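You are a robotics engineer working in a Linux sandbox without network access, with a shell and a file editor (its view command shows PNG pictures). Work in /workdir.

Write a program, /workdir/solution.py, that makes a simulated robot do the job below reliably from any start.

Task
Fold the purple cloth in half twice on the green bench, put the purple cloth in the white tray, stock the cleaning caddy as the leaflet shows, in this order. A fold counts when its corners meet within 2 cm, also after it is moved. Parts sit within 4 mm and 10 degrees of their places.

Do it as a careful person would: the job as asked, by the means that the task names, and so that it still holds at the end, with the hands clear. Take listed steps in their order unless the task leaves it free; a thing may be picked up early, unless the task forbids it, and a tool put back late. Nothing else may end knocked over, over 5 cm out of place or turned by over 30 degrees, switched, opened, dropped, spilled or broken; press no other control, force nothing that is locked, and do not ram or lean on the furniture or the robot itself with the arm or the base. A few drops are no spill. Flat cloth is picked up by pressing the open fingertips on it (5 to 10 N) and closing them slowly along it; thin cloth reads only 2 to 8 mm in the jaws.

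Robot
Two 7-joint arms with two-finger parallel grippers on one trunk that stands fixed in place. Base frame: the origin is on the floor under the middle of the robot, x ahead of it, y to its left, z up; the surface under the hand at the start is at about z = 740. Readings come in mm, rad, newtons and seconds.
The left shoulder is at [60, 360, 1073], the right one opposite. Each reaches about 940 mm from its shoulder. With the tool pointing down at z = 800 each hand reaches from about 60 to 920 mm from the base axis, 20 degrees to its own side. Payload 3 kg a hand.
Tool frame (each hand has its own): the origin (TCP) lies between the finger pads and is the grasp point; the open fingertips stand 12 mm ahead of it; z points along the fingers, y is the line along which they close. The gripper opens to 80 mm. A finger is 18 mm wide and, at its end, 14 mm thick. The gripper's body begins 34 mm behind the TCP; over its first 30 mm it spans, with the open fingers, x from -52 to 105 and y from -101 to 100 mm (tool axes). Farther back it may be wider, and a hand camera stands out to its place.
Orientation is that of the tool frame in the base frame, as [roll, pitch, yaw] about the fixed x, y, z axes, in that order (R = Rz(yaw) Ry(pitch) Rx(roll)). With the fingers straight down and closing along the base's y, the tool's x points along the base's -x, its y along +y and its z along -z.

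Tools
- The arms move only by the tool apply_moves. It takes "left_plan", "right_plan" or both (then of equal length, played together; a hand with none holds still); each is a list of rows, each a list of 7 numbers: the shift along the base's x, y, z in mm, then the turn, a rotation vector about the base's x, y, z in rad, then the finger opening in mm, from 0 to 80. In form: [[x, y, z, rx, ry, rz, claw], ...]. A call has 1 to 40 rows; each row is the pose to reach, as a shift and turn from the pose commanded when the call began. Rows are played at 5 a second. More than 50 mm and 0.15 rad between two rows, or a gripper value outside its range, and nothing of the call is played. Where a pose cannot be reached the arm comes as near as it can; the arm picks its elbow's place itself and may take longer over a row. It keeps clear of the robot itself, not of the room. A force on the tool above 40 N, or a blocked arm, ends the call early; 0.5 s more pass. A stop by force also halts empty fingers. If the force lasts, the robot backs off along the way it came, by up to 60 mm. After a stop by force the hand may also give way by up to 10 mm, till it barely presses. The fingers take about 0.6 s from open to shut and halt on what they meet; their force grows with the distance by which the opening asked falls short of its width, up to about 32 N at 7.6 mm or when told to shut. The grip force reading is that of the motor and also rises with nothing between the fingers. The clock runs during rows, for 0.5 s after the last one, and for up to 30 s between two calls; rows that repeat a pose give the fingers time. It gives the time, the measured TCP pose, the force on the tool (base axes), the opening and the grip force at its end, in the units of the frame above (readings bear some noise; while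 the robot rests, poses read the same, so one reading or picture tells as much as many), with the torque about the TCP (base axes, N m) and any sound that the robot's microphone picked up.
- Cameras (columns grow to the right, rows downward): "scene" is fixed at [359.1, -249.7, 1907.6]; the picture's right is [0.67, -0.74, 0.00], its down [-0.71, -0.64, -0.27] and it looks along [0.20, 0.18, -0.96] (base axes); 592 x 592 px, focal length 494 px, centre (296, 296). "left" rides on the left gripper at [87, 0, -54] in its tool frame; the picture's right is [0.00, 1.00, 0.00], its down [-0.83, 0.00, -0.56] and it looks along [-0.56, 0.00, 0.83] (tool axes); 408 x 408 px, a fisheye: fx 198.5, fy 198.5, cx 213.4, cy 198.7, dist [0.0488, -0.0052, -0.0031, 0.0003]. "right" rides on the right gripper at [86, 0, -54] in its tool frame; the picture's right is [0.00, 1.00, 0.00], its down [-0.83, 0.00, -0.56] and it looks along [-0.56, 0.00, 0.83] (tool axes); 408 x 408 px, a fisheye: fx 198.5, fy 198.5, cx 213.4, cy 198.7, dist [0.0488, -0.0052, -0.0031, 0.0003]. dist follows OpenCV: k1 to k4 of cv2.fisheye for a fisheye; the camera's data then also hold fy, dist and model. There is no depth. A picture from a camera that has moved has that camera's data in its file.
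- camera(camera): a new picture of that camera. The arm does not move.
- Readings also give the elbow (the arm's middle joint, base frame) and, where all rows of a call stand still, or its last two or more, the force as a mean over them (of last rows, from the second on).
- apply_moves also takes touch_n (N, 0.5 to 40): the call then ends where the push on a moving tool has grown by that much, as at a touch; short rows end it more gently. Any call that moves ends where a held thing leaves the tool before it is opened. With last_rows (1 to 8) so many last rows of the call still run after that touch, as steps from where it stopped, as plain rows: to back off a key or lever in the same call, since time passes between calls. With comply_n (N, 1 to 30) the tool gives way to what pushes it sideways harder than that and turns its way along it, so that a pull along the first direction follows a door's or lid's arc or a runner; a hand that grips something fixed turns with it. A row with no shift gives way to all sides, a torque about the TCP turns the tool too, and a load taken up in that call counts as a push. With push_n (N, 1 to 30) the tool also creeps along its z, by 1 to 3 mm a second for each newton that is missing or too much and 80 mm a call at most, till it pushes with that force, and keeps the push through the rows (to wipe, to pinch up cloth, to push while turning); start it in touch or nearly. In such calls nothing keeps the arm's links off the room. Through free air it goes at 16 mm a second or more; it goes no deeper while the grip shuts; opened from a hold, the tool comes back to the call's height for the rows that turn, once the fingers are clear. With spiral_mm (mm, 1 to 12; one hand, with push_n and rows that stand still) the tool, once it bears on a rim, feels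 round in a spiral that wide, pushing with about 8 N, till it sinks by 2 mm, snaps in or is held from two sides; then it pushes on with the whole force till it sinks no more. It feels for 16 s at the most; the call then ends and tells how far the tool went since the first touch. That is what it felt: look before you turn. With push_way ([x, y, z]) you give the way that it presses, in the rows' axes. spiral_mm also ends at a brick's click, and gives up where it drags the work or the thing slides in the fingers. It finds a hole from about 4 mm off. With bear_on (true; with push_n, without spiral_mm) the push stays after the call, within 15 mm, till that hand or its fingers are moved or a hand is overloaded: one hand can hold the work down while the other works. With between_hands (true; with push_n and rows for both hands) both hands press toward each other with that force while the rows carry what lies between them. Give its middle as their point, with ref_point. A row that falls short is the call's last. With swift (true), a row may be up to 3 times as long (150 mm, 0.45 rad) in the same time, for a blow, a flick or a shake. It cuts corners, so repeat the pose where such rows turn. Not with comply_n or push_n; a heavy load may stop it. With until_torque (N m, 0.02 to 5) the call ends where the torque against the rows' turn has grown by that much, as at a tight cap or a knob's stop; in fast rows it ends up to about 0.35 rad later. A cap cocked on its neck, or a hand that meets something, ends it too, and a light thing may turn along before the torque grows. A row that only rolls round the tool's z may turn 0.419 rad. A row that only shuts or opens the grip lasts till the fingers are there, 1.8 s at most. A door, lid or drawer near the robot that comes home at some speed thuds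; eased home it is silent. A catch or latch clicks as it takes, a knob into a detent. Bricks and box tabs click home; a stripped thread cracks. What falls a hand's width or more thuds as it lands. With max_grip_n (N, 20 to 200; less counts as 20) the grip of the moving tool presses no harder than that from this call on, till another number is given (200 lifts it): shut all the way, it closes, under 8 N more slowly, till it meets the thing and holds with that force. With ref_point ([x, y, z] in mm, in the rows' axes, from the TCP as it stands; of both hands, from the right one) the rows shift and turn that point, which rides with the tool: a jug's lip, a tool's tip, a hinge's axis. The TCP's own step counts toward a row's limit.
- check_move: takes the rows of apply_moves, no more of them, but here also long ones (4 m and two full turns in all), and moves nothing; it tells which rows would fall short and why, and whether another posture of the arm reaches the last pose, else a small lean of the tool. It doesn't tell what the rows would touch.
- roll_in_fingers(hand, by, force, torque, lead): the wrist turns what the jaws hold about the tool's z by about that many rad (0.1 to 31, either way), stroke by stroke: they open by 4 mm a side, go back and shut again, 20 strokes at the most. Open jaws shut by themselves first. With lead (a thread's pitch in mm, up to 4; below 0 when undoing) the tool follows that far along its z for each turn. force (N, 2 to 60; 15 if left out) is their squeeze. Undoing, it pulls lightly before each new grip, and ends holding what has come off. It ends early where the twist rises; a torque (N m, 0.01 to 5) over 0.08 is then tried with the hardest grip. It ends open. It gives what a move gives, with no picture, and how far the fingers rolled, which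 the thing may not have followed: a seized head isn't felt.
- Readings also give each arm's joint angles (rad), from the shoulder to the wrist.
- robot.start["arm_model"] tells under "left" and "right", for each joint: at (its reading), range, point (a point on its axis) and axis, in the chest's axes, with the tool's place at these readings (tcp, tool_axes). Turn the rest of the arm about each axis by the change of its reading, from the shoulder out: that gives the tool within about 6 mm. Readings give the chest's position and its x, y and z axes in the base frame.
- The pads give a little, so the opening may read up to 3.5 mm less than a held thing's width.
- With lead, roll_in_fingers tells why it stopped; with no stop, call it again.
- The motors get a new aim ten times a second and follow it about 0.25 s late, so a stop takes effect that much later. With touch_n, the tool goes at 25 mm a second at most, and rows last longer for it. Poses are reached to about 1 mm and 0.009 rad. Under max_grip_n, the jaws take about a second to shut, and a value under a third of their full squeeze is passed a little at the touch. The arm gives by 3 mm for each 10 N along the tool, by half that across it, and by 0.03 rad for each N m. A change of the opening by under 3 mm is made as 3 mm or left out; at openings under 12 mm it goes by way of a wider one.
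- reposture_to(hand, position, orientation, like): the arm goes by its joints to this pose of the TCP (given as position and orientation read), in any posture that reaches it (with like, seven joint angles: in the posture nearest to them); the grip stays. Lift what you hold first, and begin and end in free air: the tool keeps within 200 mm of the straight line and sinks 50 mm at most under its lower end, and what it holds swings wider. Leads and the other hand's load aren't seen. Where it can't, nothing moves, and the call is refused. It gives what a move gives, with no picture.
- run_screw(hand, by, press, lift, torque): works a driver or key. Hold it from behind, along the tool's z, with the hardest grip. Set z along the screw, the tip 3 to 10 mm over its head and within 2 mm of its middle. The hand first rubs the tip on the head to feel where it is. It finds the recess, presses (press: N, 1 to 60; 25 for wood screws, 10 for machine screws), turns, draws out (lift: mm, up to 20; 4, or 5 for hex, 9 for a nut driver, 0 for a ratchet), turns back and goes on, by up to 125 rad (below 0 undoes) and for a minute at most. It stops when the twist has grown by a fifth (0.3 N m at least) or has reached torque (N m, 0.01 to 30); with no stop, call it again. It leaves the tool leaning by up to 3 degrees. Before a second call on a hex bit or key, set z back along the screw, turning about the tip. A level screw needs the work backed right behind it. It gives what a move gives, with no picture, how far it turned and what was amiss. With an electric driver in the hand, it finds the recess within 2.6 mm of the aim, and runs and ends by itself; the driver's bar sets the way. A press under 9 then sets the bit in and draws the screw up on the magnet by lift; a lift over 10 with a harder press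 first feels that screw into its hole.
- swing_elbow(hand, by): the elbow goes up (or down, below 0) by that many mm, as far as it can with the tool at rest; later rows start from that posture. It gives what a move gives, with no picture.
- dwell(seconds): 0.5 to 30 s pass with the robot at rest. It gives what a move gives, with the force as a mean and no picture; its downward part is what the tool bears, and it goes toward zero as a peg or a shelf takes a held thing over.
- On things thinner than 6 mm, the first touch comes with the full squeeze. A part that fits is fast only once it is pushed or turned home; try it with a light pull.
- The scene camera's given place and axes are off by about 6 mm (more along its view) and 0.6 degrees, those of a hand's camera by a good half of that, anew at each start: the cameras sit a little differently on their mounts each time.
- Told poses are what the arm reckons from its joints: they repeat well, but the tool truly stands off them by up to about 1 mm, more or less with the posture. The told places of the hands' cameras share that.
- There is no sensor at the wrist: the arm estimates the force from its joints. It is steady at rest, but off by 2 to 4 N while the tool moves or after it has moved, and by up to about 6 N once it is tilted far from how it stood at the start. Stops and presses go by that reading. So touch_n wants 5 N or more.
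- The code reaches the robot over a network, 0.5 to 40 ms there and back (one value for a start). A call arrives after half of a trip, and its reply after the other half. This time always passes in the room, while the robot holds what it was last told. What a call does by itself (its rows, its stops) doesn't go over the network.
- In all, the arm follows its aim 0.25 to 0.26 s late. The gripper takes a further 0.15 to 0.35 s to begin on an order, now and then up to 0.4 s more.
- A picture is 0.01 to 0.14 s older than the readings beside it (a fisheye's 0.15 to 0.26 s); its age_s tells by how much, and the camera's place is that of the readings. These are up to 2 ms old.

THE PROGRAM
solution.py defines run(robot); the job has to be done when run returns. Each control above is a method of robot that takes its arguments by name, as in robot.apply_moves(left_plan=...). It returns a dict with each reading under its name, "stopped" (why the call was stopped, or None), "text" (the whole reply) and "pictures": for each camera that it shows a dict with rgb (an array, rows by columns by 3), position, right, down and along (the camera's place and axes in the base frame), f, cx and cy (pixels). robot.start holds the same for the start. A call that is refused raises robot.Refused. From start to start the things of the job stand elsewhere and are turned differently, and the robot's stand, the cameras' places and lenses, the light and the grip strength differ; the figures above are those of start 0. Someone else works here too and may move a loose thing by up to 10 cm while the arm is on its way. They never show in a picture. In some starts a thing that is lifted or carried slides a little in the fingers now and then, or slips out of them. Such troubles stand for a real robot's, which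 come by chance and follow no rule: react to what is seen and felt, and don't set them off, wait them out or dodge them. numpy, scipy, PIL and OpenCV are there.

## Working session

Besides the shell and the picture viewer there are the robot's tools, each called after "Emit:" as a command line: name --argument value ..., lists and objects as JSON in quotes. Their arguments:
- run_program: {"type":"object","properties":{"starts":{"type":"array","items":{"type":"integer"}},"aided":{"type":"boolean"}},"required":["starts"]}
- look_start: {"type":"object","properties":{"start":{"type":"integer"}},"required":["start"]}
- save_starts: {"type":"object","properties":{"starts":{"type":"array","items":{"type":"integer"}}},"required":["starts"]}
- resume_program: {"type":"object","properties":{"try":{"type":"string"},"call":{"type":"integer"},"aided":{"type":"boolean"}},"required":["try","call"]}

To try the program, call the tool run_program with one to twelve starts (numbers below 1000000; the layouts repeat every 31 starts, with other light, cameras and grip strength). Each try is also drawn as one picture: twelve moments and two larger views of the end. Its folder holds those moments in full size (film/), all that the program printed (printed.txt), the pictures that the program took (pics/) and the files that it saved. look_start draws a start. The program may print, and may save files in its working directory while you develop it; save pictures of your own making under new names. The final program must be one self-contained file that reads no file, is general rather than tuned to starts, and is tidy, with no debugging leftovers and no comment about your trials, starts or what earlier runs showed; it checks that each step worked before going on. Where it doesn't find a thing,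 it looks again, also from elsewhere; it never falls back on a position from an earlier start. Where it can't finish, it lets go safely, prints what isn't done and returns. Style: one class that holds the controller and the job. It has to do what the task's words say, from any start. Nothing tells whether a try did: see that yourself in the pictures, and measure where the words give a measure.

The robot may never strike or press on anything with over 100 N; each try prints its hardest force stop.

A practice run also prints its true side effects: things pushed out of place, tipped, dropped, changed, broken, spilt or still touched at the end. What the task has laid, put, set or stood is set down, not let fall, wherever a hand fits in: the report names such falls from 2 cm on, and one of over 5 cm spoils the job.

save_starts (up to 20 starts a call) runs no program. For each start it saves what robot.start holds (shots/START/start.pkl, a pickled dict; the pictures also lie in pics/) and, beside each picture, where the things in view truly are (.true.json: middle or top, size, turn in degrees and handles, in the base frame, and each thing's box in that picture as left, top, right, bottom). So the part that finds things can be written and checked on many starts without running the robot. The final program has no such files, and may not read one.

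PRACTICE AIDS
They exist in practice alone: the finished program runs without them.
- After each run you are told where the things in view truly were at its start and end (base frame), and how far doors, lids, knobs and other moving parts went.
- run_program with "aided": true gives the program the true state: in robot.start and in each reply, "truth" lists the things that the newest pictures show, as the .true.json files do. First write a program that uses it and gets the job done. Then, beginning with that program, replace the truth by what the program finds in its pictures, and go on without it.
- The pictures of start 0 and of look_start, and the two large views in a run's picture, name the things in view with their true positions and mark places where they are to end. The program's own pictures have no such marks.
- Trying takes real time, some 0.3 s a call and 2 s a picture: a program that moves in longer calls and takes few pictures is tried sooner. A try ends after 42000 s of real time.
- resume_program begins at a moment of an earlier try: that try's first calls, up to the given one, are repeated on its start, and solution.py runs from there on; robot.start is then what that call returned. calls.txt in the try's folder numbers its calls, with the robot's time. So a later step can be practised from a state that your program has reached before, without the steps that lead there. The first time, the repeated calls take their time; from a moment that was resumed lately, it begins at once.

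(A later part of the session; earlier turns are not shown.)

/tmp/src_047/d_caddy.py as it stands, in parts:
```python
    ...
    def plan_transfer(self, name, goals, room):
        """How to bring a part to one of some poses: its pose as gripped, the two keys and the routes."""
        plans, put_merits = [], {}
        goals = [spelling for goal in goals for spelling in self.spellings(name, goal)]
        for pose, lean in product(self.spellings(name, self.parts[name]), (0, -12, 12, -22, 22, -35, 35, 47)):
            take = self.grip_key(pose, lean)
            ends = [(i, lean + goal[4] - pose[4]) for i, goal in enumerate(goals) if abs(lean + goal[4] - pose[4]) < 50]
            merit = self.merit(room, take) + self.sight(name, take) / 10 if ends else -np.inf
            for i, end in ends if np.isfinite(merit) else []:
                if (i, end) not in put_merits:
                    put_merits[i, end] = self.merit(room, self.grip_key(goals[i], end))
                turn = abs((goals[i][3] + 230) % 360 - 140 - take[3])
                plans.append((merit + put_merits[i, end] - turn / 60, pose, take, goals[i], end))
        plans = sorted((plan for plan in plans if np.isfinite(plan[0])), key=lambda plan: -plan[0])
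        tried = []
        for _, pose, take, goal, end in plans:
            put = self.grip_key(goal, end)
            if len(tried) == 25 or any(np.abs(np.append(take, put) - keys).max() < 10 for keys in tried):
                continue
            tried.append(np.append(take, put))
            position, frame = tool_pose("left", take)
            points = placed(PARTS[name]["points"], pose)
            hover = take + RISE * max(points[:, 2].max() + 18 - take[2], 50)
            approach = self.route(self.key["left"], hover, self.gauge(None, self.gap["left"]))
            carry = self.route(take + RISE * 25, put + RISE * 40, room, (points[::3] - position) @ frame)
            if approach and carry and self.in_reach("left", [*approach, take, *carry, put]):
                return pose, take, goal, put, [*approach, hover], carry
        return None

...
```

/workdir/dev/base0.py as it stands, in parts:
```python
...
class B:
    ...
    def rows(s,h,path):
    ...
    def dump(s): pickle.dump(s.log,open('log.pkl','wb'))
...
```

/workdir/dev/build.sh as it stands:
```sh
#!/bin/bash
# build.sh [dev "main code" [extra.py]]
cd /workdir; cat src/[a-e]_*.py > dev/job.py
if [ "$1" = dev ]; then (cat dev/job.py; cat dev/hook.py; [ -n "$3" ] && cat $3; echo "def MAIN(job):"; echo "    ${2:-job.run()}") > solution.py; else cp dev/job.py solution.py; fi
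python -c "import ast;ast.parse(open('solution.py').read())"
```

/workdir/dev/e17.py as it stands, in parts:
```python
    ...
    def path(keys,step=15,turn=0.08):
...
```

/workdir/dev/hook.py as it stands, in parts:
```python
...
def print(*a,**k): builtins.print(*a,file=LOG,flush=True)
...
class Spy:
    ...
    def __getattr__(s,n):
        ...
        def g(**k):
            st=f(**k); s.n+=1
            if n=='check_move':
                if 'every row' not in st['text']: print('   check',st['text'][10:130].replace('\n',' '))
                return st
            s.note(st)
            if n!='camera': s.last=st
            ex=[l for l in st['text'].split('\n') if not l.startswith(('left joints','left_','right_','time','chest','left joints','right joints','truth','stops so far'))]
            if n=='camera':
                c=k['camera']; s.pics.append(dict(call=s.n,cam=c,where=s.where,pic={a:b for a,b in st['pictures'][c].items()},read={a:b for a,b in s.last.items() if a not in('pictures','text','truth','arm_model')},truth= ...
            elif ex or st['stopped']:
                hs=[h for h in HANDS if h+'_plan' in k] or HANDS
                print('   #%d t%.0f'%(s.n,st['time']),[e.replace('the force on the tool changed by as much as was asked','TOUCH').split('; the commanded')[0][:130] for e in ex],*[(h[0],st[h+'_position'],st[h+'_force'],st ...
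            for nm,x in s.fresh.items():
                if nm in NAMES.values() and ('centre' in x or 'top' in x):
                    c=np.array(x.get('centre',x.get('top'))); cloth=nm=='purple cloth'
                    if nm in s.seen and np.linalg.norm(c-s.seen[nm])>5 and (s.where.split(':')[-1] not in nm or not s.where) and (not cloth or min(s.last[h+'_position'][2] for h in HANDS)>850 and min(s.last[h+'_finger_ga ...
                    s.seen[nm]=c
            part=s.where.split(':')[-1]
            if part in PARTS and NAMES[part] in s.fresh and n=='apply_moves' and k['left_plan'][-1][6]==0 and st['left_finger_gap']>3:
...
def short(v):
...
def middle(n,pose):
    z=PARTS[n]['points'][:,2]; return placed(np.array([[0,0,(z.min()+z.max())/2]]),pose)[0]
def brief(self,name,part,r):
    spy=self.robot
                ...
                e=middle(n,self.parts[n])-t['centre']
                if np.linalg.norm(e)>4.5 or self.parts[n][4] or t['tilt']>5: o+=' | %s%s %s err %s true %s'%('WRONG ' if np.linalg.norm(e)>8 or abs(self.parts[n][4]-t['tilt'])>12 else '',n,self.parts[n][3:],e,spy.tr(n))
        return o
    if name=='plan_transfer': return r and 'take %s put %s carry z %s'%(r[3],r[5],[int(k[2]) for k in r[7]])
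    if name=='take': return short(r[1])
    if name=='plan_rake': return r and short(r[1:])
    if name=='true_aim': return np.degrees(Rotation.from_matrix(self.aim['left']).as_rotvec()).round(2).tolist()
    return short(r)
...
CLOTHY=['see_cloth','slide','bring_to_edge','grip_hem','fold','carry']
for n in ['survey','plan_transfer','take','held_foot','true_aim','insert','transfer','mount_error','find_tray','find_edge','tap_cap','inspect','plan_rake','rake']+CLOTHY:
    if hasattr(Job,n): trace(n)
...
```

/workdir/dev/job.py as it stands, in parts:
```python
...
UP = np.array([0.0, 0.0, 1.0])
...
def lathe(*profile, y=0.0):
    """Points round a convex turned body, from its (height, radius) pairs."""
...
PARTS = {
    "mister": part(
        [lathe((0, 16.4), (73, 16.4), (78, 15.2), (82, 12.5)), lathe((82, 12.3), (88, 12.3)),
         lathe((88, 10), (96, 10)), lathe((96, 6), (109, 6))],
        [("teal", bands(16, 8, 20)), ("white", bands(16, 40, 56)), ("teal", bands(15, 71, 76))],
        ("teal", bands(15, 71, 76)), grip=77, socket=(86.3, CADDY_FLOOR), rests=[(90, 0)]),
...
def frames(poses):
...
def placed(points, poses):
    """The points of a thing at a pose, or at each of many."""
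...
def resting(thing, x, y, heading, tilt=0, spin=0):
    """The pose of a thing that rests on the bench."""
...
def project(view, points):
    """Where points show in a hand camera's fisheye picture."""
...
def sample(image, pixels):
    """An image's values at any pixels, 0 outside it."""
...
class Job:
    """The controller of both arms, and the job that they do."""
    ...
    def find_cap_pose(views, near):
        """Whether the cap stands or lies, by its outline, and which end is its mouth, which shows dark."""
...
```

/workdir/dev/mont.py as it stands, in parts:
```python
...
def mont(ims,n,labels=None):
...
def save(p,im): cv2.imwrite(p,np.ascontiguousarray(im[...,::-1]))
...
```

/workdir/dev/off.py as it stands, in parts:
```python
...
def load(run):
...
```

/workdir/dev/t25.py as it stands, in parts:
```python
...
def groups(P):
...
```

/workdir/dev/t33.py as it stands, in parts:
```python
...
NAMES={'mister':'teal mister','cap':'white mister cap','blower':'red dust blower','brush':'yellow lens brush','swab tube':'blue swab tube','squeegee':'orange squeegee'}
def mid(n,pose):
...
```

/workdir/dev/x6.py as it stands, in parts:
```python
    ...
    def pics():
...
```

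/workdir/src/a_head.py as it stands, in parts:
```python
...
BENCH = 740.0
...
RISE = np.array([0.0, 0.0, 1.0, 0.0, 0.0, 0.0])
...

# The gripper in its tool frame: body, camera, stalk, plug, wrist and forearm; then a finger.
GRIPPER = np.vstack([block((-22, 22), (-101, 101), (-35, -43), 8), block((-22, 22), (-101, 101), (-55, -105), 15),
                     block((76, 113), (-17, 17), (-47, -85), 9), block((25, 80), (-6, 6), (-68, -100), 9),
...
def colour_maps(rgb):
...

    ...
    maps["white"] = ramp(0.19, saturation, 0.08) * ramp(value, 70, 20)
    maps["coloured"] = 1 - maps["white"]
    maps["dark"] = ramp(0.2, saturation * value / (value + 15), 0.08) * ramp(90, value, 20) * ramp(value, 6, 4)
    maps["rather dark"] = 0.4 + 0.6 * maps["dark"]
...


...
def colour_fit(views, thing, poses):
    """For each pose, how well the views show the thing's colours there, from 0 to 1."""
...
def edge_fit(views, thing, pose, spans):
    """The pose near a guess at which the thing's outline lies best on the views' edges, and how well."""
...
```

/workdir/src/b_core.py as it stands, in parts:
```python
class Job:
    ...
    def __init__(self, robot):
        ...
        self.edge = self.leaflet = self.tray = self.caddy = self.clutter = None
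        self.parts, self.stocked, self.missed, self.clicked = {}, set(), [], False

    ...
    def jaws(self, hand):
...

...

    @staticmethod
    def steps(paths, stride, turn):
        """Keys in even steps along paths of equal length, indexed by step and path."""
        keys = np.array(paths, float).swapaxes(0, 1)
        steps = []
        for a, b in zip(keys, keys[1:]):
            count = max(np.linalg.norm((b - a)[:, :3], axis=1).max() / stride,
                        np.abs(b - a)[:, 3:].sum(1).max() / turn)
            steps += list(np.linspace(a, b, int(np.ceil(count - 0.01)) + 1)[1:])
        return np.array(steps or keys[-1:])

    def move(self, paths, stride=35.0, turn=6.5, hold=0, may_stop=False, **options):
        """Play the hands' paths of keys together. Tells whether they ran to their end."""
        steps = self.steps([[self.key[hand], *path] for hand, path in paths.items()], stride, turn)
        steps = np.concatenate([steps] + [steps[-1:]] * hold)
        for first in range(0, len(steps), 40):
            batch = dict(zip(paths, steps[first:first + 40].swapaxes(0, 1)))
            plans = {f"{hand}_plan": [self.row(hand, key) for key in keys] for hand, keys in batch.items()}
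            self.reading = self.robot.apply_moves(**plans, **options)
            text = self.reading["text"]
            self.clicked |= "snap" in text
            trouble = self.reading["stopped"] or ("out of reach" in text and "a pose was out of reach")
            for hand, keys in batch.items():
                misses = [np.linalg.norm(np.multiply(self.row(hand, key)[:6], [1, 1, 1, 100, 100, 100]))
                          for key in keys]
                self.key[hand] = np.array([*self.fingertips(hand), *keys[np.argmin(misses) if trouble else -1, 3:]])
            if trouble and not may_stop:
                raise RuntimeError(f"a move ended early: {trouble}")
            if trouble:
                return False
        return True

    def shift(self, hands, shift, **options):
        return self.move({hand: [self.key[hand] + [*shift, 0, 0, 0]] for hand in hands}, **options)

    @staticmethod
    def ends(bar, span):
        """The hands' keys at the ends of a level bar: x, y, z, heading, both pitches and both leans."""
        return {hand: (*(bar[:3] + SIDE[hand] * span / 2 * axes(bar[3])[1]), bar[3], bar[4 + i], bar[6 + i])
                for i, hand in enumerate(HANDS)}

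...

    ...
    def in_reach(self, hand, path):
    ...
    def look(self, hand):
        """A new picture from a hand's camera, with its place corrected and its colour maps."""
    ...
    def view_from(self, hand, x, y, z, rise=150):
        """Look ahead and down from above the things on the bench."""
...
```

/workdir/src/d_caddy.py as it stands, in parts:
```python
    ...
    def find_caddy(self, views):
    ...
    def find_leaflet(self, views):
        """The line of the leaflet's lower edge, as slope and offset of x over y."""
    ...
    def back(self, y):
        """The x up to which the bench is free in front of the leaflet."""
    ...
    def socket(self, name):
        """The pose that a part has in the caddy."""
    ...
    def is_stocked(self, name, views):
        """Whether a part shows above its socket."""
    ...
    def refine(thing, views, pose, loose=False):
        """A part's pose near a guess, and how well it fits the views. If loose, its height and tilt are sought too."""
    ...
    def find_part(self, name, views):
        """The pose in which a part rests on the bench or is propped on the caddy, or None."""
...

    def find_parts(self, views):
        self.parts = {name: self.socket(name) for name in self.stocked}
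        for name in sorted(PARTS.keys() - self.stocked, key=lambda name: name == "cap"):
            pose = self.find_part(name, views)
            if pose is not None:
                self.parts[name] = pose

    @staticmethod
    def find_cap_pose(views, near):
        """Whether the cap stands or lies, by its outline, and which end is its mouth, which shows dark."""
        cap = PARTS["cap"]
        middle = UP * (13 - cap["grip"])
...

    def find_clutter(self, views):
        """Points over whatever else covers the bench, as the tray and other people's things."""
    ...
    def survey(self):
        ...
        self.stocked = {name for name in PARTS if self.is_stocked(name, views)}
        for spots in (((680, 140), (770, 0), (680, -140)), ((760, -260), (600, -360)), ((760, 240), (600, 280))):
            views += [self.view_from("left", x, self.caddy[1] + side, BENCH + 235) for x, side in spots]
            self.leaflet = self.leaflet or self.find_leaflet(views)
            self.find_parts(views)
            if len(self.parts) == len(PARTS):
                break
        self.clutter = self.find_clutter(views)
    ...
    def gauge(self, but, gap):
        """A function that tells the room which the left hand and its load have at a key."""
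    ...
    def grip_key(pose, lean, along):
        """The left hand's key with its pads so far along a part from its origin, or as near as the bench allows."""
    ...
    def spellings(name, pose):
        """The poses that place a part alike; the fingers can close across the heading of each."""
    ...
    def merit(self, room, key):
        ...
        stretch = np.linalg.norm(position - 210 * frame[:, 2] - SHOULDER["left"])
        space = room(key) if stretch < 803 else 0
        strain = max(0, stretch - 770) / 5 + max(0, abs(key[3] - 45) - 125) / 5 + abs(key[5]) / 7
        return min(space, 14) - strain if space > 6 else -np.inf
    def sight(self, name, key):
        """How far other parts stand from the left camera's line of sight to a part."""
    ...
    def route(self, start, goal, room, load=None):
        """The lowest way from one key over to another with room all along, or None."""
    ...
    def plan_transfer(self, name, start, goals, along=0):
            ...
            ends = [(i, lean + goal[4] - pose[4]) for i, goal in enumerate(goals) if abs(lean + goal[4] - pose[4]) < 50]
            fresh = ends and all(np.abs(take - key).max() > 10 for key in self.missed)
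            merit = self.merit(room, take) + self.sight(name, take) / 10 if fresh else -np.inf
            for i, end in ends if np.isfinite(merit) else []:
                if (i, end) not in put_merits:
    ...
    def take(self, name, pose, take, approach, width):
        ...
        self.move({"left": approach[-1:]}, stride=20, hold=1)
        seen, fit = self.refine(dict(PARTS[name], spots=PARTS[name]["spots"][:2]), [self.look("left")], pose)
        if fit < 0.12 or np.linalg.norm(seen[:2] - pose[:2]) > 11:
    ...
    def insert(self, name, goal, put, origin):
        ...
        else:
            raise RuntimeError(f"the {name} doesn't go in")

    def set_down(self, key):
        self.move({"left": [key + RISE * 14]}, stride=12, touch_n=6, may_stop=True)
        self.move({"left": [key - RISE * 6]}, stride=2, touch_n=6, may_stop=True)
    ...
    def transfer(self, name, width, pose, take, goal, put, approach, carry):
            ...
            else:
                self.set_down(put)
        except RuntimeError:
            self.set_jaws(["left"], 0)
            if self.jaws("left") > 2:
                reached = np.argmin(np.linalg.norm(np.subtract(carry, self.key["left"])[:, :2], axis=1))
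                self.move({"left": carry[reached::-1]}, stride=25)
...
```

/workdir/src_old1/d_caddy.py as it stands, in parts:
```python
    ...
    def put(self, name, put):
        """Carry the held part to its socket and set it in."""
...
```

View /workdir/view/a.png

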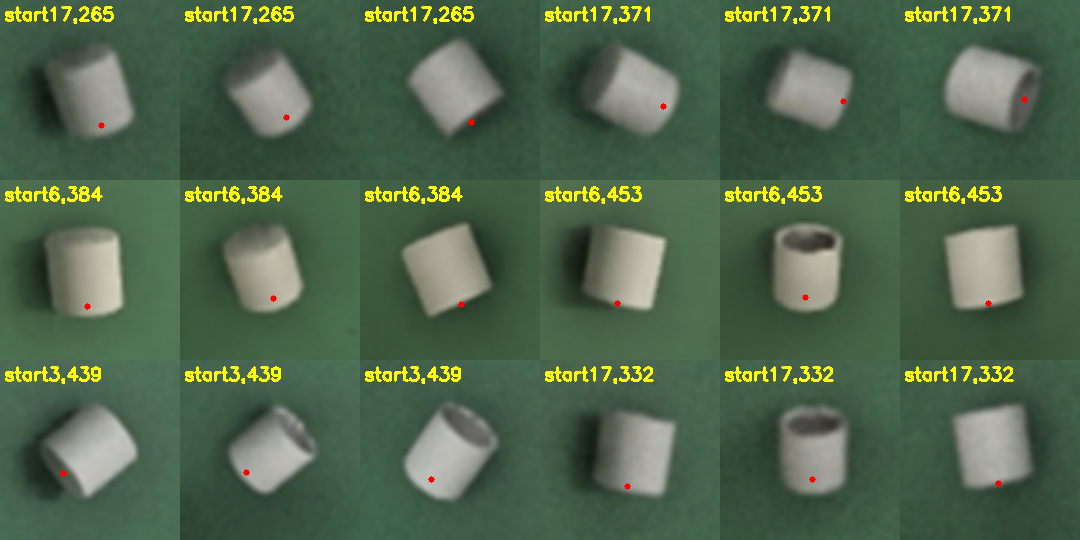

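```bash
cd /workdir/dev; cat > t38.py <<'E'
from off import *
from mont import *
from multiprocessing import Pool
import glob,os
cap=PARTS['cap']; middle=UP*(13-cap['grip'])
def one(run):
    j,P,view=load(run); I=[i for i,p in enumerate(P) if p['where']=='inspect:cap']; out=[]; seen=set()
    for a in range(0,len(I)-2,3):
        g=I[a:a+3]; t=P[g[-1]]['truth']['white mister cap']; c=np.array(t['centre']); key=tuple(np.round(c/6))
        if key in seen or abs(P[g[1]]['read']['left_position'][1]-c[1])>50 or c[2]>760: continue
        seen.add(key); V=[view(i) for i in g]; pose=j.find_cap_pose(V,np.array([*c[:2],767,0,0,0.]))
        out.append((run,t['tilt'],pose,[{k:v[k] for k in('position','right','down','along','f','fy','cx','cy','dist','image','rgb')} for v in V]))
    return out
if __name__=='__main__':
    runs=[os.path.basename(d) for a in sys.argv[1:] for d in sorted(glob.glob(f'/workdir/runs/{a}*')) if os.path.exists(d+'/pics.pkl')]
    R=[x for r in Pool(2).map(one,runs,1) for x in r]; pickle.dump(R,open('t38.pkl','wb')); print(len(R),[ (x[1],int(x[2][4])) for x in R if abs(x[1]-x[2][4])>10])
E
cat > t39.py <<'E'
from off import *
from mont import *
cap=PARTS['cap']; middle=UP*(13-cap['grip'])
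R=pickle.load(open('t38.pkl','rb')); ims=[];names=[]
for k,(run,tilt,pose,V) in enumerate(R):
    centre,F=placed(middle[None],pose)[0],frames(pose); axis=F[:,2]; rows=[]
    for v in V:
        facing=axis@(v['position']-centre)/np.linalg.norm(v['position']-centre); e=centre+13*np.sign(facing)*axis
        g=lambda pts: sample(v['image'],project(v,pts)).mean(-1)
        ring=lambda r: e+lathe((0,r))@F.T
        body=np.percentile(g(placed(cap['points'],pose)),90); mid=g(ring(4)).mean()
        rows.append((abs(facing),facing,mid/body,np.percentile(g(ring(11.5)),30)/mid,v))
    b=max(rows,key=lambda r:r[0]); v=b[4]; x,y=project(v,centre)
    if tilt<5 and k%4: continue
    ims.append(cv2.resize(cv2.getRectSubPix(v['rgb'],(44,44),(float(x),float(y))),None,fx=2.9,fy=2.9,interpolation=cv2.INTER_CUBIC)); names.append('%d %d %d'%(b[0]*100,b[2]*100,b[3]*100))
save('/workdir/view/a.png',mont(ims,9,names))
E
OMP_NUM_THREADS=1 timeout 570 python t38.py 068 069 070 071 073; python t39.py
```

```text
78 [(156, 180), (156, 180)]
```

View /workdir/view/a.png

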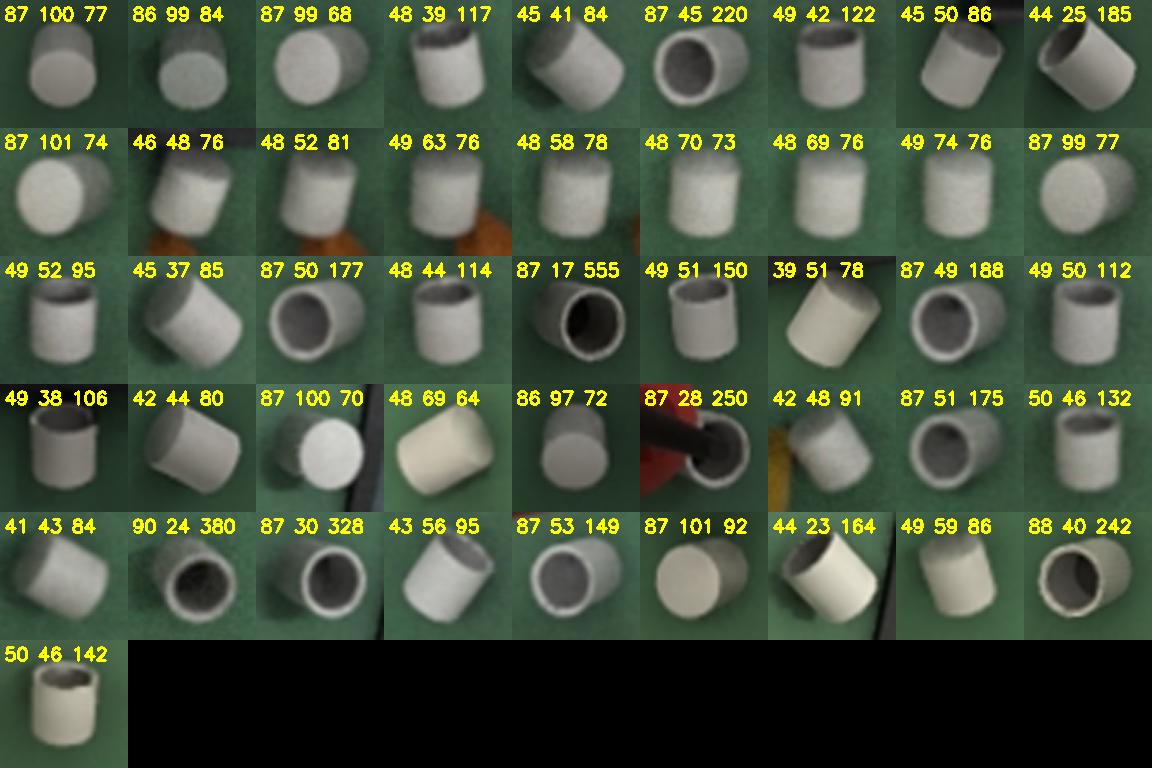

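```bash
cd /workdir; python - <<'E'
p='src/d_caddy.py'; s=open(p).read()
def rep(a,b,n=1):
    global s
    assert s.count(a)==n,(a,s.count(a)); s=s.replace(a,b)
a=s.index('    @staticmethod\n    def find_cap_pose'); b=s.index('    def find_clutter')
s=s[:a]+'''    @staticmethod
    def cap_at(middle, heading, tilt):
        pose = np.array([*middle, heading, tilt, 0], float)
        return np.append(placed(-CAP_MIDDLE, pose)[0], pose[3:])

    def find_cap_outline(self, views, near):
        """The pose in which the cap stands or lies, whichever way round."""
        fits = []
        for heading, tilt in [(0, 0)] + [(heading, 90) for heading in range(0, 180, 20)]:
            pose = self.cap_at((*placed(CAP_MIDDLE, near)[0, :2], BENCH + 13), heading, tilt)
            for span in (7, 2):
                pose, fit = edge_fit(views, PARTS["cap"], pose, (span, span, 0, span * tilt / 90, 0, 0))
            fits.append((fit, pose))
        return max(fits, key=lambda candidate: candidate[0])[1]

    def orient_cap(self, views, pose):
        """The cap's pose the right way round: its mouth shows as a bright rim round a darker middle."""
        closed = 0
        for view in views:
            seen = edge_fit([view], PARTS["cap"], pose, (3, 3, 0, pose[4] / 30, 0, 0))[0]
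            ray = view["position"] - placed(CAP_MIDDLE, seen)[0]
            facing = frames(seen)[:, 2] @ ray / np.linalg.norm(ray)
            rings = [placed(CAP_MIDDLE + lathe((13 * np.sign(facing), radius)), seen) for radius in (4, 11.5)]
            middle, rim = sample(view["image"], project(view, rings)).mean(-1) + 5
            closed += facing ** 3 / (ray @ ray) * np.log(1.05 * middle.mean() / np.percentile(rim, 30))
        return pose if closed > 0 else self.cap_at(placed(CAP_MIDDLE, pose)[0], pose[3] + 180, 180 - pose[4])

    def look_along_cap(self, pose):
        """A view of a lying cap's end from low down, if there is room for one."""
        room = self.gauge(None, self.gap["left"])
        for height, lean, spelling in product((45, 75), (-20, 0), self.spellings("cap", pose)):
            key = self.grip_key(spelling, lean, CAP_MIDDLE[0, 2]) + RISE * height
            path = np.isfinite(self.merit(room, key)) and self.route(self.key["left"], key, room)
            if path and self.in_reach("left", [*path, key]):
                self.move({"left": [*path, key]}, hold=1)
                return [self.look("left")]
        return []

    def inspect(self, name):
        """Take a closer look at how a part lies."""
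        pose = self.parts[name]
        views = [self.view_from("left", min(pose[0] + ahead, self.back(pose[1]) - 80), pose[1] + side, BENCH + 150)
                 for ahead, side in ((70, -110), (-30, 0), (70, 110))]
        pose, fit = self.refine(PARTS[name], views, pose)
        if fit < 0.18:
            raise RuntimeError(f"the {name} isn't where it was")
        if name == "cap":
            pose = self.find_cap_outline(views, pose)
            pose = self.orient_cap(views + (self.look_along_cap(pose) if pose[4] else []), pose)
        self.parts[name] = pose

'''+s[b:]
rep('''        self.parts = {name: self.socket(name) for name in self.stocked}
        for name in sorted(PARTS.keys() - self.stocked, key=lambda name: name == "cap"):
            pose = self.find_part(name, views)
            if pose is not None:
                self.parts[name] = pose
''','''        """Find the parts that the hand hasn't seated; one that shows above its socket may lie across it."""
        self.parts = {name: self.socket(name) for name in self.stocked}
        for name in sorted(PARTS.keys() - (self.stocked & self.seated), key=lambda name: name == "cap"):
            pose = self.find_part(name, views)
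            if pose is not None and (name not in self.stocked or abs(pose[4]) > 30):
                self.parts[name] = pose
                self.stocked.discard(name)
''')
rep('''            raise RuntimeError(f"the {name} doesn't go in")
''','''            raise RuntimeError(f"the {name} doesn't go in")
        if self.jaws("left") > 2:
            self.seated.add(name)
''')
rep('["spots"][:2]), [self.look','["spots"][:1]), [self.look')
rep('''                self.set_down(put)
        except''','''                self.set_down(put)
                if self.key["left"][2] > put[2] + 15:
                    self.missed.append(put)
                    raise RuntimeError(f"the {name} can't be set down there")
        except''')
rep('''            fresh = ends and all(np.abs(take - key).max() > 10 for key in self.missed)
            merit = self.merit(room, take) + self.sight(name, take) / 10 if fresh else -np.inf
''','''            merit = self.merit(room, take) + self.sight(name, take) / 10 if ends else -np.inf
''')
rep('''        space = room(key) if stretch < 803 else 0
''','''        space = room(key) if stretch < 803 and all(np.abs(key - missed).max() > 10 for missed in self.missed) else 0
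''')
open(p,'w').write(s)
p='src/b_core.py'; s=open(p).read()
rep('self.parts, self.stocked, self.missed, self.clicked = {}, set(), [], False','self.parts, self.stocked, self.seated, self.missed, self.clicked = {}, set(), set(), [], False')
open(p,'w').write(s)
p='src/a_head.py'; s=open(p).read()
rep('''
# The gripper in its tool frame''','''CAP_MIDDLE = UP[None] * (13 - PARTS["cap"]["grip"])

# The gripper in its tool frame''')
open(p,'w').write(s)
E
bash dev/build.sh; cd dev; cat > t40.py <<'E'
from off import *
from mont import *
from multiprocessing import Pool
import glob,os
def one(run):
    j,P,view=load(run); out=[]; seen=set()
    for i,p in enumerate(P):
        if p['where']!='take:cap' or P[i-1]['where']!='inspect:cap': continue
        t=p['truth']['white mister cap']; c=np.array(t['centre']); key=(*np.round(c/6),round(p['read']['left_orientation'][2]))
        if key in seen or c[2]>760 or t['tilt']<5 and i%3: continue
        seen.add(key); V=[view(k) for k in range(i-3,i+1)]; pose=j.find_cap_outline(V[:3],np.array([*c[:2],767,0,0,0.]))
        far=j.orient_cap(V[:3],pose); pose=j.orient_cap(V,pose); v=V[3]; x,y=project(v,c); top=project(v,pose[:3])
        if t['tilt']<5 or t['tilt']>150: out.append((None,abs(far[4]-t['tilt'])<30)); continue
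        im=cv2.resize(cv2.getRectSubPix(v['rgb'],(80,80),(float(x),float(y))),None,fx=1.6,fy=1.6,interpolation=cv2.INTER_CUBIC)
        cv2.circle(im,tuple(((top-[x,y]+40)*1.6).astype(int).tolist()),3,(255,0,0),-1); out.append((im,'same' if np.allclose(far,pose) else 'flip'))
    return out
if __name__=='__main__':
    runs=[os.path.basename(d) for a in sys.argv[1:] for d in sorted(glob.glob(f'/workdir/runs/{a}*')) if os.path.exists(d+'/pics.pkl')]
    R=[x for r in Pool(2).map(one,runs,1) for x in r]; print([bool(x[1]) for x in R if x[0] is None]); R=[x for x in R if x[0] is not None]
    save('/workdir/view/a.png',mont([x[0] for x in R],9,[x[1] for x in R]))
E
OMP_NUM_THREADS=1 timeout 570 python t40.py 068 069 070 071 073
```

```text
[True, True, True, True, True, True, False, True, True, True, True, True, True, True, True, True, True, True, True, True, True, True, True, True, True, True, True, True]
```

View /workdir/view/a.png

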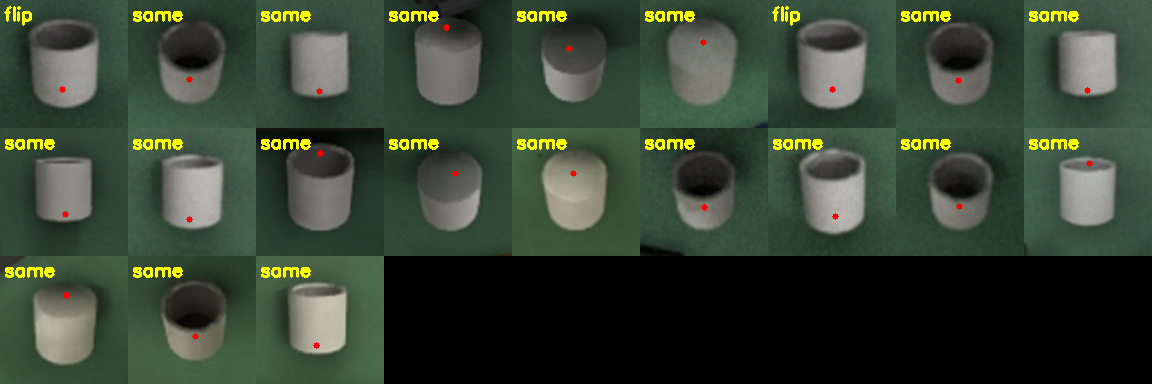

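```bash
cd /workdir/dev; cat > t41.py <<'E'
from off import *
from multiprocessing import Pool
import glob,os
def feat(view,pose):
    seen = edge_fit([view], PARTS["cap"], pose, (3, 3, 0, pose[4] / 30, 0, 0))[0]
    ray = view["position"] - placed(CAP_MIDDLE, seen)[0]; facing = frames(seen)[:, 2] @ ray / np.linalg.norm(ray)
    rings = [placed(CAP_MIDDLE + lathe((13 * np.sign(facing), radius)), seen) for radius in (4, 10,11.5,13)]
    middle,*rim = sample(view["image"], project(view, rings)).mean(-1) + 5
    return [int(100*x) for x in (abs(facing),np.percentile(rim[1],30)/middle.mean(),np.percentile(np.max(rim,0),30)/middle.mean(),np.median(np.max(rim,0))/middle.mean())]
def one(run):
    j,P,view=load(run); out=[]; seen=set()
    for i,p in enumerate(P):
        if p['where']!='take:cap' or P[i-1]['where']!='inspect:cap': continue
        t=p['truth']['white mister cap']; c=np.array(t['centre']); key=(*np.round(c/6),round(p['read']['left_orientation'][2]))
        if key in seen or c[2]>760: continue
        if t['tilt']<5 and i%3: out.append((run,p['call'],t['tilt'],[view(k) for k in range(i-3,i)],c)); continue
        seen.add(key); out.append((run,p['call'],t['tilt'],[view(k) for k in range(i-3,i+1)],c))
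    return [(r,k,t,[feat(v,pose) for v in V]) for r,k,t,V,c in out for pose in [j.find_cap_outline(V[:3],np.array([*c[:2],767,0,0,0.]))]]
if __name__=='__main__':
    runs=[os.path.basename(d) for a in sys.argv[1:] for d in sorted(glob.glob(f'/workdir/runs/{a}*')) if os.path.exists(d+'/pics.pkl')]
    R=[x for r in Pool(2).map(one,runs,1) for x in r]; pickle.dump(R,open('t41.pkl','wb'))
    for lab,sel in (('up',lambda t:t<5),('down',lambda t:t>150)):
        X=np.array([np.median(x[3][:3],0) for x in R if sel(x[2])]); print(lab,len(X)); print(np.percentile(X,[0,10,50,90,100],axis=0).T[1:])
    print([x[:3] for x in R if x[2]>150 and np.median(x[3][:3],0)[1]<110 or x[2]<5 and np.max(x[3][:3],0)[1]>105])
    print([x[3][3] for x in R if 5<x[2]<150])
E
OMP_NUM_THREADS=1 timeout 570 python t41.py 068 069 070 071 073
```

```text
up 39
[[ 76.   78.   82.   86.   98. ]
 [ 89.   91.   93.   95.   99. ]
 [ 95.   96.8  98.   99.2 101. ]]
down 13
[[156.  169.  199.  264.4 293. ]
 [180.  186.6 214.  280.2 314. ]
 [183.  193.  225.  300.6 344. ]]
[]
[[56, 134, 148, 172], [84, 182, 182, 206], [17, 76, 81, 89], [56, 87, 97, 120], [85, 77, 77, 105], [84, 80, 85, 95], [56, 121, 142, 160], [84, 189, 203, 212], [16, 85, 93, 97], [17, 75, 81, 85], [31, 95, 107, 115], [57, 87, 119, 130], [85, 76, 77, 102], [84, 80, 81, 95], [85, 186, 186, 211], [57, 125, 148, 162], [85, 192, 207, 230], [33, 85, 96, 99], [64, 77, 77, 105], [86, 196, 205, 217], [33, 92, 105, 116]]
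```

```bash
cd /workdir; python - <<'E'
p='src/d_caddy.py'; s=open(p).read()
def rep(a,b,n=1):
    global s
    assert s.count(a)==n,(a,s.count(a)); s=s.replace(a,b)
rep('''            rings = [placed(CAP_MIDDLE + lathe((13 * np.sign(facing), radius)), seen) for radius in (4, 11.5)]
            middle, rim = sample(view["image"], project(view, rings)).mean(-1) + 5
            closed += facing ** 3 / (ray @ ray) * np.log(1.05 * middle.mean() / np.percentile(rim, 30))
''','''            rings = [placed(CAP_MIDDLE + lathe((13 * np.sign(facing), radius)), seen) for radius in (4, 10, 11.5, 13)]
            middle, *rim = sample(view["image"], project(view, rings)).mean(-1) + 5
            closed += facing ** 3 / (ray @ ray) * np.log(1.25 * middle.mean() / np.median(np.max(rim, 0)))
''')
open(p,'w').write(s)
E
bash dev/build.sh; cd dev; sed -i "s/out.append((None,abs(far\[4\]-t\['tilt'\])<30)); continue/out.append((None,abs(far[4]-t['tilt'])<30 or print(run,p['call'],t,far,'white mister cap' in p['fresh']))); continue/; s/ or t\['tilt'\]<5 and i%3: continue/: continue/" t40.py; OMP_NUM_THREADS=1 timeout 570 python t40.py 068 069 070 071 073 | cut -c1-300
cat > t36.py <<'E'
from off import *
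from multiprocessing import Pool
import glob,os
from t33 import NAMES,mid
def one(run):
    j,P,view=load(run); res=[]; seen=set()
    for i,p in enumerate(P):
        if not p['where'].startswith('take'): continue
        n=p['where'].split(':')[1]; t=p['truth'][NAMES[n]]; c=np.array(t['centre']); key=(n,tuple(np.round(c/8)))
        if key in seen or NAMES[n] not in p['fresh'] or 5<t['tilt']<170 or n=='blower' and c[2]>803: continue
        seen.add(key); v=[view(i)]; best=None
        for h in ([t['yaw'],t['yaw']+90] if n=='squeegee' else [0]):
            pose=resting(PARTS[n],0,0,h,0 if t['tilt']<5 else 180); pose[:2]+=(c-mid(n,pose))[:2]; true=pose.copy(); pose[:2]+=(3,-2); o=[]
            for k in (2,1):
                s,f=j.refine(dict(PARTS[n],spots=PARTS[n]['spots'][:k]),v,pose); o+=[np.linalg.norm((s-true)[:2]),f]
            if best is None or o[3]>best[3]: best=o
        res.append((n+'180'*(t['tilt']>5),*best))
    return res
if __name__=='__main__':
    runs=[os.path.basename(d) for a in sys.argv[1:] for d in glob.glob(f'/workdir/runs/{a}*') if os.path.exists(d+'/pics.pkl')]
    R=[x for r in Pool(2).map(one,runs,1) for x in r]
    np.set_printoptions(precision=2)
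    for n in sorted({x[0] for x in R}):
        X=np.array([x[1:] for x in R if x[0]==n]); print(n,len(X),*np.percentile(X,[0,50,100],axis=0).T)
E
OMP_NUM_THREADS=1 timeout 400 python t36.py 068 071 073
```

```text
[True, True, True, True, True, True, True, True, True, True, True, True, False, True, True, True, True, True, True, True, True, True, True, True, True, True, False, True, True, True, True, True, True, True, True, True, True, True, True, True, True, True, True, True, True, True, True, True, True, Tru
blower 25 [0.15 0.72 2.88] [0.43 0.54 0.57] [0.15 0.72 2.88] [0.43 0.54 0.57]
brush 22 [0.15 0.78 2.08] [0.44 0.53 0.59] [0.15 0.78 2.08] [0.44 0.53 0.59]
cap 27 [0.13 1.25 2.96] [0.08 0.69 0.78] [0.13 1.25 2.96] [0.08 0.69 0.78]
cap180 4 [0.5  0.8  1.16] [0.07 0.25 0.27] [0.5  0.8  1.16] [0.07 0.25 0.27]
mister 32 [0.23 1.41 3.27] [0.28 0.55 0.68] [0.23 1.41 3.27] [0.31 0.55 0.68]
squeegee 22 [0.28 1.51 2.81] [0.51 0.57 0.61] [0.28 1.63 3.82] [0.46 0.57 0.61]
swab tube 25 [0.24 0.78 1.67] [0.37 0.53 0.65] [0.24 0.78 1.67] [0.37 0.54 0.65]
```

```bash
cd /workdir; python - <<'E'
p='src/d_caddy.py'; s=open(p).read()
def rep(a,b,n=1):
    global s
    assert s.count(a)==n,(a,s.count(a)); s=s.replace(a,b)
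rep('''        seen, fit = self.refine(dict(PARTS[name], spots=PARTS[name]["spots"][:1]), [self.look("left")], pose)
''','''        colour, spots = PARTS[name]["spots"][0]
        colour = "not green" if name == "cap" and pose[4] else colour  # Its dark mouth may be what shows.
        seen, fit = self.refine(dict(PARTS[name], spots=[(colour, spots)]), [self.look("left")], pose)
''')
open(p,'w').write(s)
p='src/a_head.py'; s=open(p).read()
rep('''    maps["coloured"] = 1 - maps["white"]
''','''    maps["coloured"], maps["not green"] = 1 - maps["white"], 1 - maps["green"]
''')
open(p,'w').write(s)
E
bash dev/build.sh; cd dev; sed -i "s/or print(run,p\['call'\],t,far,'white mister cap' in p\['fresh'\])/or (run,p['call'],t['centre'],t['tilt'],far.round(),'white mister cap' in p['fresh'])/; s/print(\[bool(x\[1\]) for x in R if x\[0\] is None\])/print(len(R),[x[1] for x in R if x[0] is None and type(x[1]) is tuple])/" t40.py; OMP_NUM_THREADS=1 timeout 570 python t40.py 068 069 070 071 073 | cut -c1-400
cat > t42.py <<'E'
from off import *
from t25 import groups
from t33 import NAMES,mid
for a in sys.argv[1:]:
    run,call,name=a.split(','); call=int(call)
    j,P,view=load(run); g=min(groups(P),key=lambda g:abs(P[g[-1]]['call']-call)); views=[view(i) for i in g]; T=P[g[-1]]['truth']; t=T[NAMES[name]]
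    j.edge=447.; j.caddy=j.find_caddy(views[:2]); j.stocked={n for n in PARTS if j.is_stocked(n,views[:2])}; j.leaflet=j.find_leaflet(views[:5]); om=j.match
    def m(n,*a,**k):
        r=om(n,*a,**k)
        if n==name: print('   ',r[0],round(r[1],2))
        return r
    j.match=m
    for k in (5,7,9):
        if k<=len(views): j.find_parts(views[:k]); print(a,k,sorted(j.stocked),t['centre'],t['tilt'],name in j.parts and mid(name,j.parts[name])-t['centre'])
    print([round(float(colour_fit([v],PARTS[name],resting(PARTS[name],*t['centre'][:2],0))[0]),2) for v in views])
E
python t42.py 073_start17,520,cap 073_start3,815,brush
```

```text
73 [('069_start11', 384, [594.0, 22.0, 753.0], 0, array([567.,  25., 753., 196.,  90.,   0.]), True), ('071_start1', 513, [505.0, 78.0, 753.0], 0, array([505.,  97., 753., 111.,  90.,   0.]), True)]
    [659.6 569.7 767.    0.    0.    0. ] 0.14
073_start17,520,cap 5 ['mister'] [512.0, -86.0, 753.0] 90 False
    [659.6 569.7 767.    0.    0.    0. ] 0.14
073_start17,520,cap 7 ['mister'] [512.0, -86.0, 753.0] 90 False
    [659.6 569.7 767.    0.    0.    0. ] 0.14
073_start17,520,cap 9 ['mister'] [512.0, -86.0, 753.0] 90 False
[0.0, 0.0, 0.0, 0.0, 1.0, 0.0, 1.0, 0.0, 0.0, 0.0, 0.0, 0.0, 0.0, 1.0, 0.0, 1.0, 0.0, 0.0, 0.0, 0.0, 0.0, 0.0, 0.79, 0.0, 1.0, 0.0, 0.0, 0.0, 0.0, 0.0, 0.0, 0.83, 0.0, 1.0, 0.0, 0.0]
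    [606.7 627.1 749.4  86.   89.    0. ] 0.09
    [535.8 331.  779.2 160.   93.1   0. ] 0.56
073_start3,815,brush 5 ['blower', 'cap', 'mister'] [554.0, 325.0, 782.0] 92 [ 0.6 -0.8 -1.8]
[0.0, 0.0, 0.22, 0.0, 0.29]
```

```bash
cd /workdir; python - <<'E'
p='src/d_caddy.py'; s=open(p).read()
def rep(a,b,n=1):
    global s
    assert s.count(a)==n,(a,s.count(a)); s=s.replace(a,b)
a=s.index('    def find_parts'); b=s.index('    @staticmethod\n    def cap_at')
s=s[:a]+'''    def find_parts(self, views):
        """Find the missing parts. One that shows above its socket but wasn't seated there may lie across it."""
        for name in sorted(PARTS.keys() - self.parts.keys(), key=lambda name: name == "cap"):
            pose = self.find_part(name, views)
            if name in self.stocked and (pose is None or abs(pose[4]) < 30):
                self.parts[name] = self.socket(name)
            elif pose is not None:
                self.parts[name] = pose
                self.stocked.discard(name)

'''+s[b:]
rep('''        for spots in (((680, 140)''','''        self.parts = {name: self.socket(name) for name in self.stocked & self.seated}
        for spots in (((680, 140)''')
rep('''            self.find_parts(views)
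''','''            self.find_parts(views)
            self.find_parts(views[-len(spots):])
''')
open(p,'w').write(s)
E
bash dev/build.sh; cd dev; cat > t42.py <<'E'
from off import *
from t25 import groups
from t33 import NAMES,mid
for a in sys.argv[1:]:
    run,call,name=a.split(','); call=int(call)
    j,P,view=load(run); g=min(groups(P),key=lambda g:abs(P[g[-1]]['call']-call)); views=[view(i) for i in g[:9]]; T=P[g[-1]]['truth']; t=T[NAMES[name]]
    j.edge=447.; j.caddy=j.find_caddy(views[:2]); j.stocked={n for n in PARTS if j.is_stocked(n,views[:2])}; j.leaflet=j.find_leaflet(views[:5]); j.find_parts(views[:5])
    print(a,len(views),np.array(t['centre'])-j.caddy[:3],t['tilt'],end=' ')
    for lo,k in ((2,5),(5,7),(7,9)):
        if k<=len(views):
            j.parts.pop(name,0); om=Job.match; F=[]
            j.match=lambda *a,**k: (F.append(om(j,*a,**k)),F[-1])[1]
            p=j.find_part(name,views[lo:k]); print('|',[round(float(f[1]),2) for f in F],p is not None and int(np.linalg.norm(mid(name,p)-t['centre'])),end=' ')
    print()
E
python t42.py 073_start17,520,cap 071_start11,419,cap 071_start1,517,cap 071_start30,356,cap "071_start30,662,swab tube" 071_start3,446,brush 073_start29,200,brush 073_start29,200,cap 073_start29,200,mister 073_start29,200,squeegee
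```

```text
073_start17,520,cap 9 [ -34.8 -424.7   13. ] 90 | [0.11] False | [0.01] False | [0.01] False 
071_start11,419,cap 5 [  45.7 -414.8   13. ] 0 | [0.09] False 
071_start1,517,cap 5 [ -41.  -309.3   13. ] 0 | [0.07] False 
071_start30,356,cap 5 [  52.  -418.1   13. ] 0 | [0.0] False 
071_start30,662,swab tube 7 [  51.1 -417.2   41. ] 0 | [0.07, 0.0] False | [0.42] 1 
071_start3,446,brush 5 [-13.8   8.8  29. ] 116 | [0.11, 0.13] False 
073_start29,200,brush 9 [183.9   4.1  52. ] 0 | [0.46] 1 | [0.22] 3 | [0.33] 281 
073_start29,200,cap 9 [144.9 164.1  13. ] 0 | [0.6] 2 | [0.13] False | [0.73] 2 
073_start29,200,mister 9 [-389.1  -21.9 -724. ] 90 | [0.0, 0.0] False | [0.0, 0.0] False | [0.0, 0.0] False 
073_start29,200,squeegee 9 [  99.9 -116.9   31. ] 0 | [0.44] 2 | [0.57] 3 | [0.26] 2 
```

```bash
cd /workdir/dev; cat > t43.py <<'E'
from off import *
from t25 import groups
from mont import *
j,P,view=load('073_start17'); g=min(groups(P),key=lambda g:abs(P[g[-1]]['call']-520)); views=[view(i) for i in g[:9]]
j.edge=447.; j.caddy=j.find_caddy(views[:2]); j.leaflet=j.find_leaflet(views[:5]); j.parts={}
orf=Job.refine
def rf(thing,v,pose,loose=False):
    r=orf(thing,v,pose,loose); print(pose,colour_fit(v,thing,pose),r); return r
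j.refine=rf
j.find_part('cap',views[5:7]); j.find_part('cap',views[6:7]); j.find_part('cap',views[4:7:2])
save('/workdir/view/a.png',mont([views[k]['rgb'][::-1,::-1].copy() for k in (4,5,6)],3,['4','5','6']))
E
python t43.py
```

```text
[842.  273.7 767.    0.    0.    0. ] [0.9] (array([838.5, 267. , 767. ,   0. ,   0. ,   0. ]), np.float32(0.35648367))
[512.  -86.3 767.    0.    0.    0. ] [1.] (array([511.9, -84. , 767. ,   0. ,   0. ,   0. ]), np.float32(0.7332122))
[512.  -81.3 767.    0.    0.    0. ] [1.] (array([510.6, -82.9, 767. ,   0. ,   0. ,   0. ]), np.float32(0.61910033))
```

View /workdir/view/a.png

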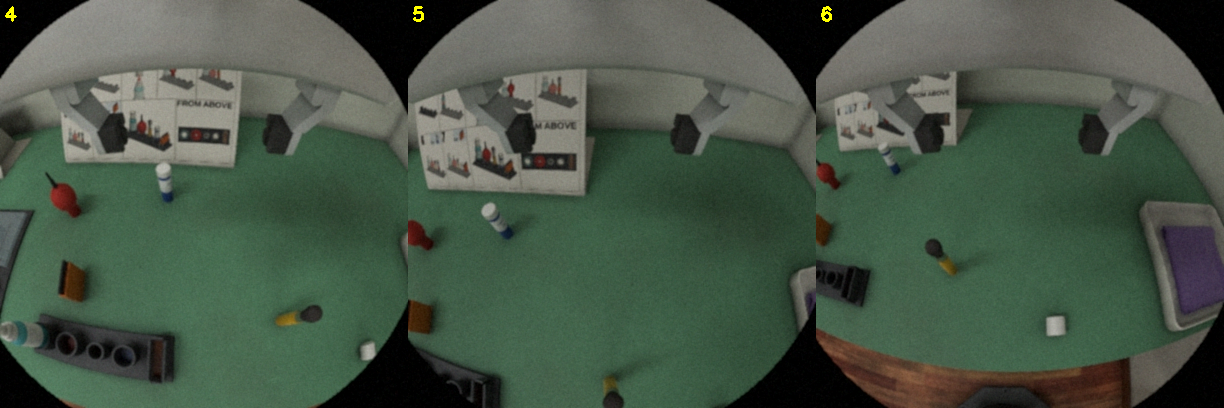

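```bash
cd /workdir; python - <<'E'
p='src/d_caddy.py'; s=open(p).read()
a='''        for spots in (((680, 140), (770, 0), (680, -140)), ((760, -260), (600, -360)), ((760, 240), (600, 280))):
'''
b='''        for spots in (((680, 140), (770, 0), (680, -140)), ((620, -250), (740, -290), (600, -380)),
                      ((620, 180), (760, 240), (600, 300))):
'''
assert a in s; s=s.replace(a,b).replace('self.find_parts(views[-len(spots):])','self.find_parts(views[-3:])'); open(p,'w').write(s)
E
sed -i 's/brief(self,name,part,r):/brief(self,name,part,r):/' dev/hook.py; python - <<'E'
p='/workdir/dev/hook.py'; s=open(p).read()
s=s.replace("""if 'every row' not in st['text']: print('   check',st['text'][10:130].replace('\\n',' '))""","""pass""")
s=s.replace("if name=='take': return short(r[1])","if name=='take': return short(r[1])\n    if name=='inspect': return short(self.parts[part])\n    if name=='look_along_cap': return len(r)")
s=s.replace("'inspect','plan_rake'","'inspect','look_along_cap','plan_rake'")
s=s.replace("if np.linalg.norm(e)>8 or abs(self.parts[n][4]-t['tilt'])>12 else","if np.linalg.norm(e)>8+8*(n=='cap') or abs(self.parts[n][4]-t['tilt'])>12 and n!='cap' else")
open(p,'w').write(s)
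E
bash dev/build.sh dev "X(job,200)" dev/x8.py
```

```text
(no output)
```

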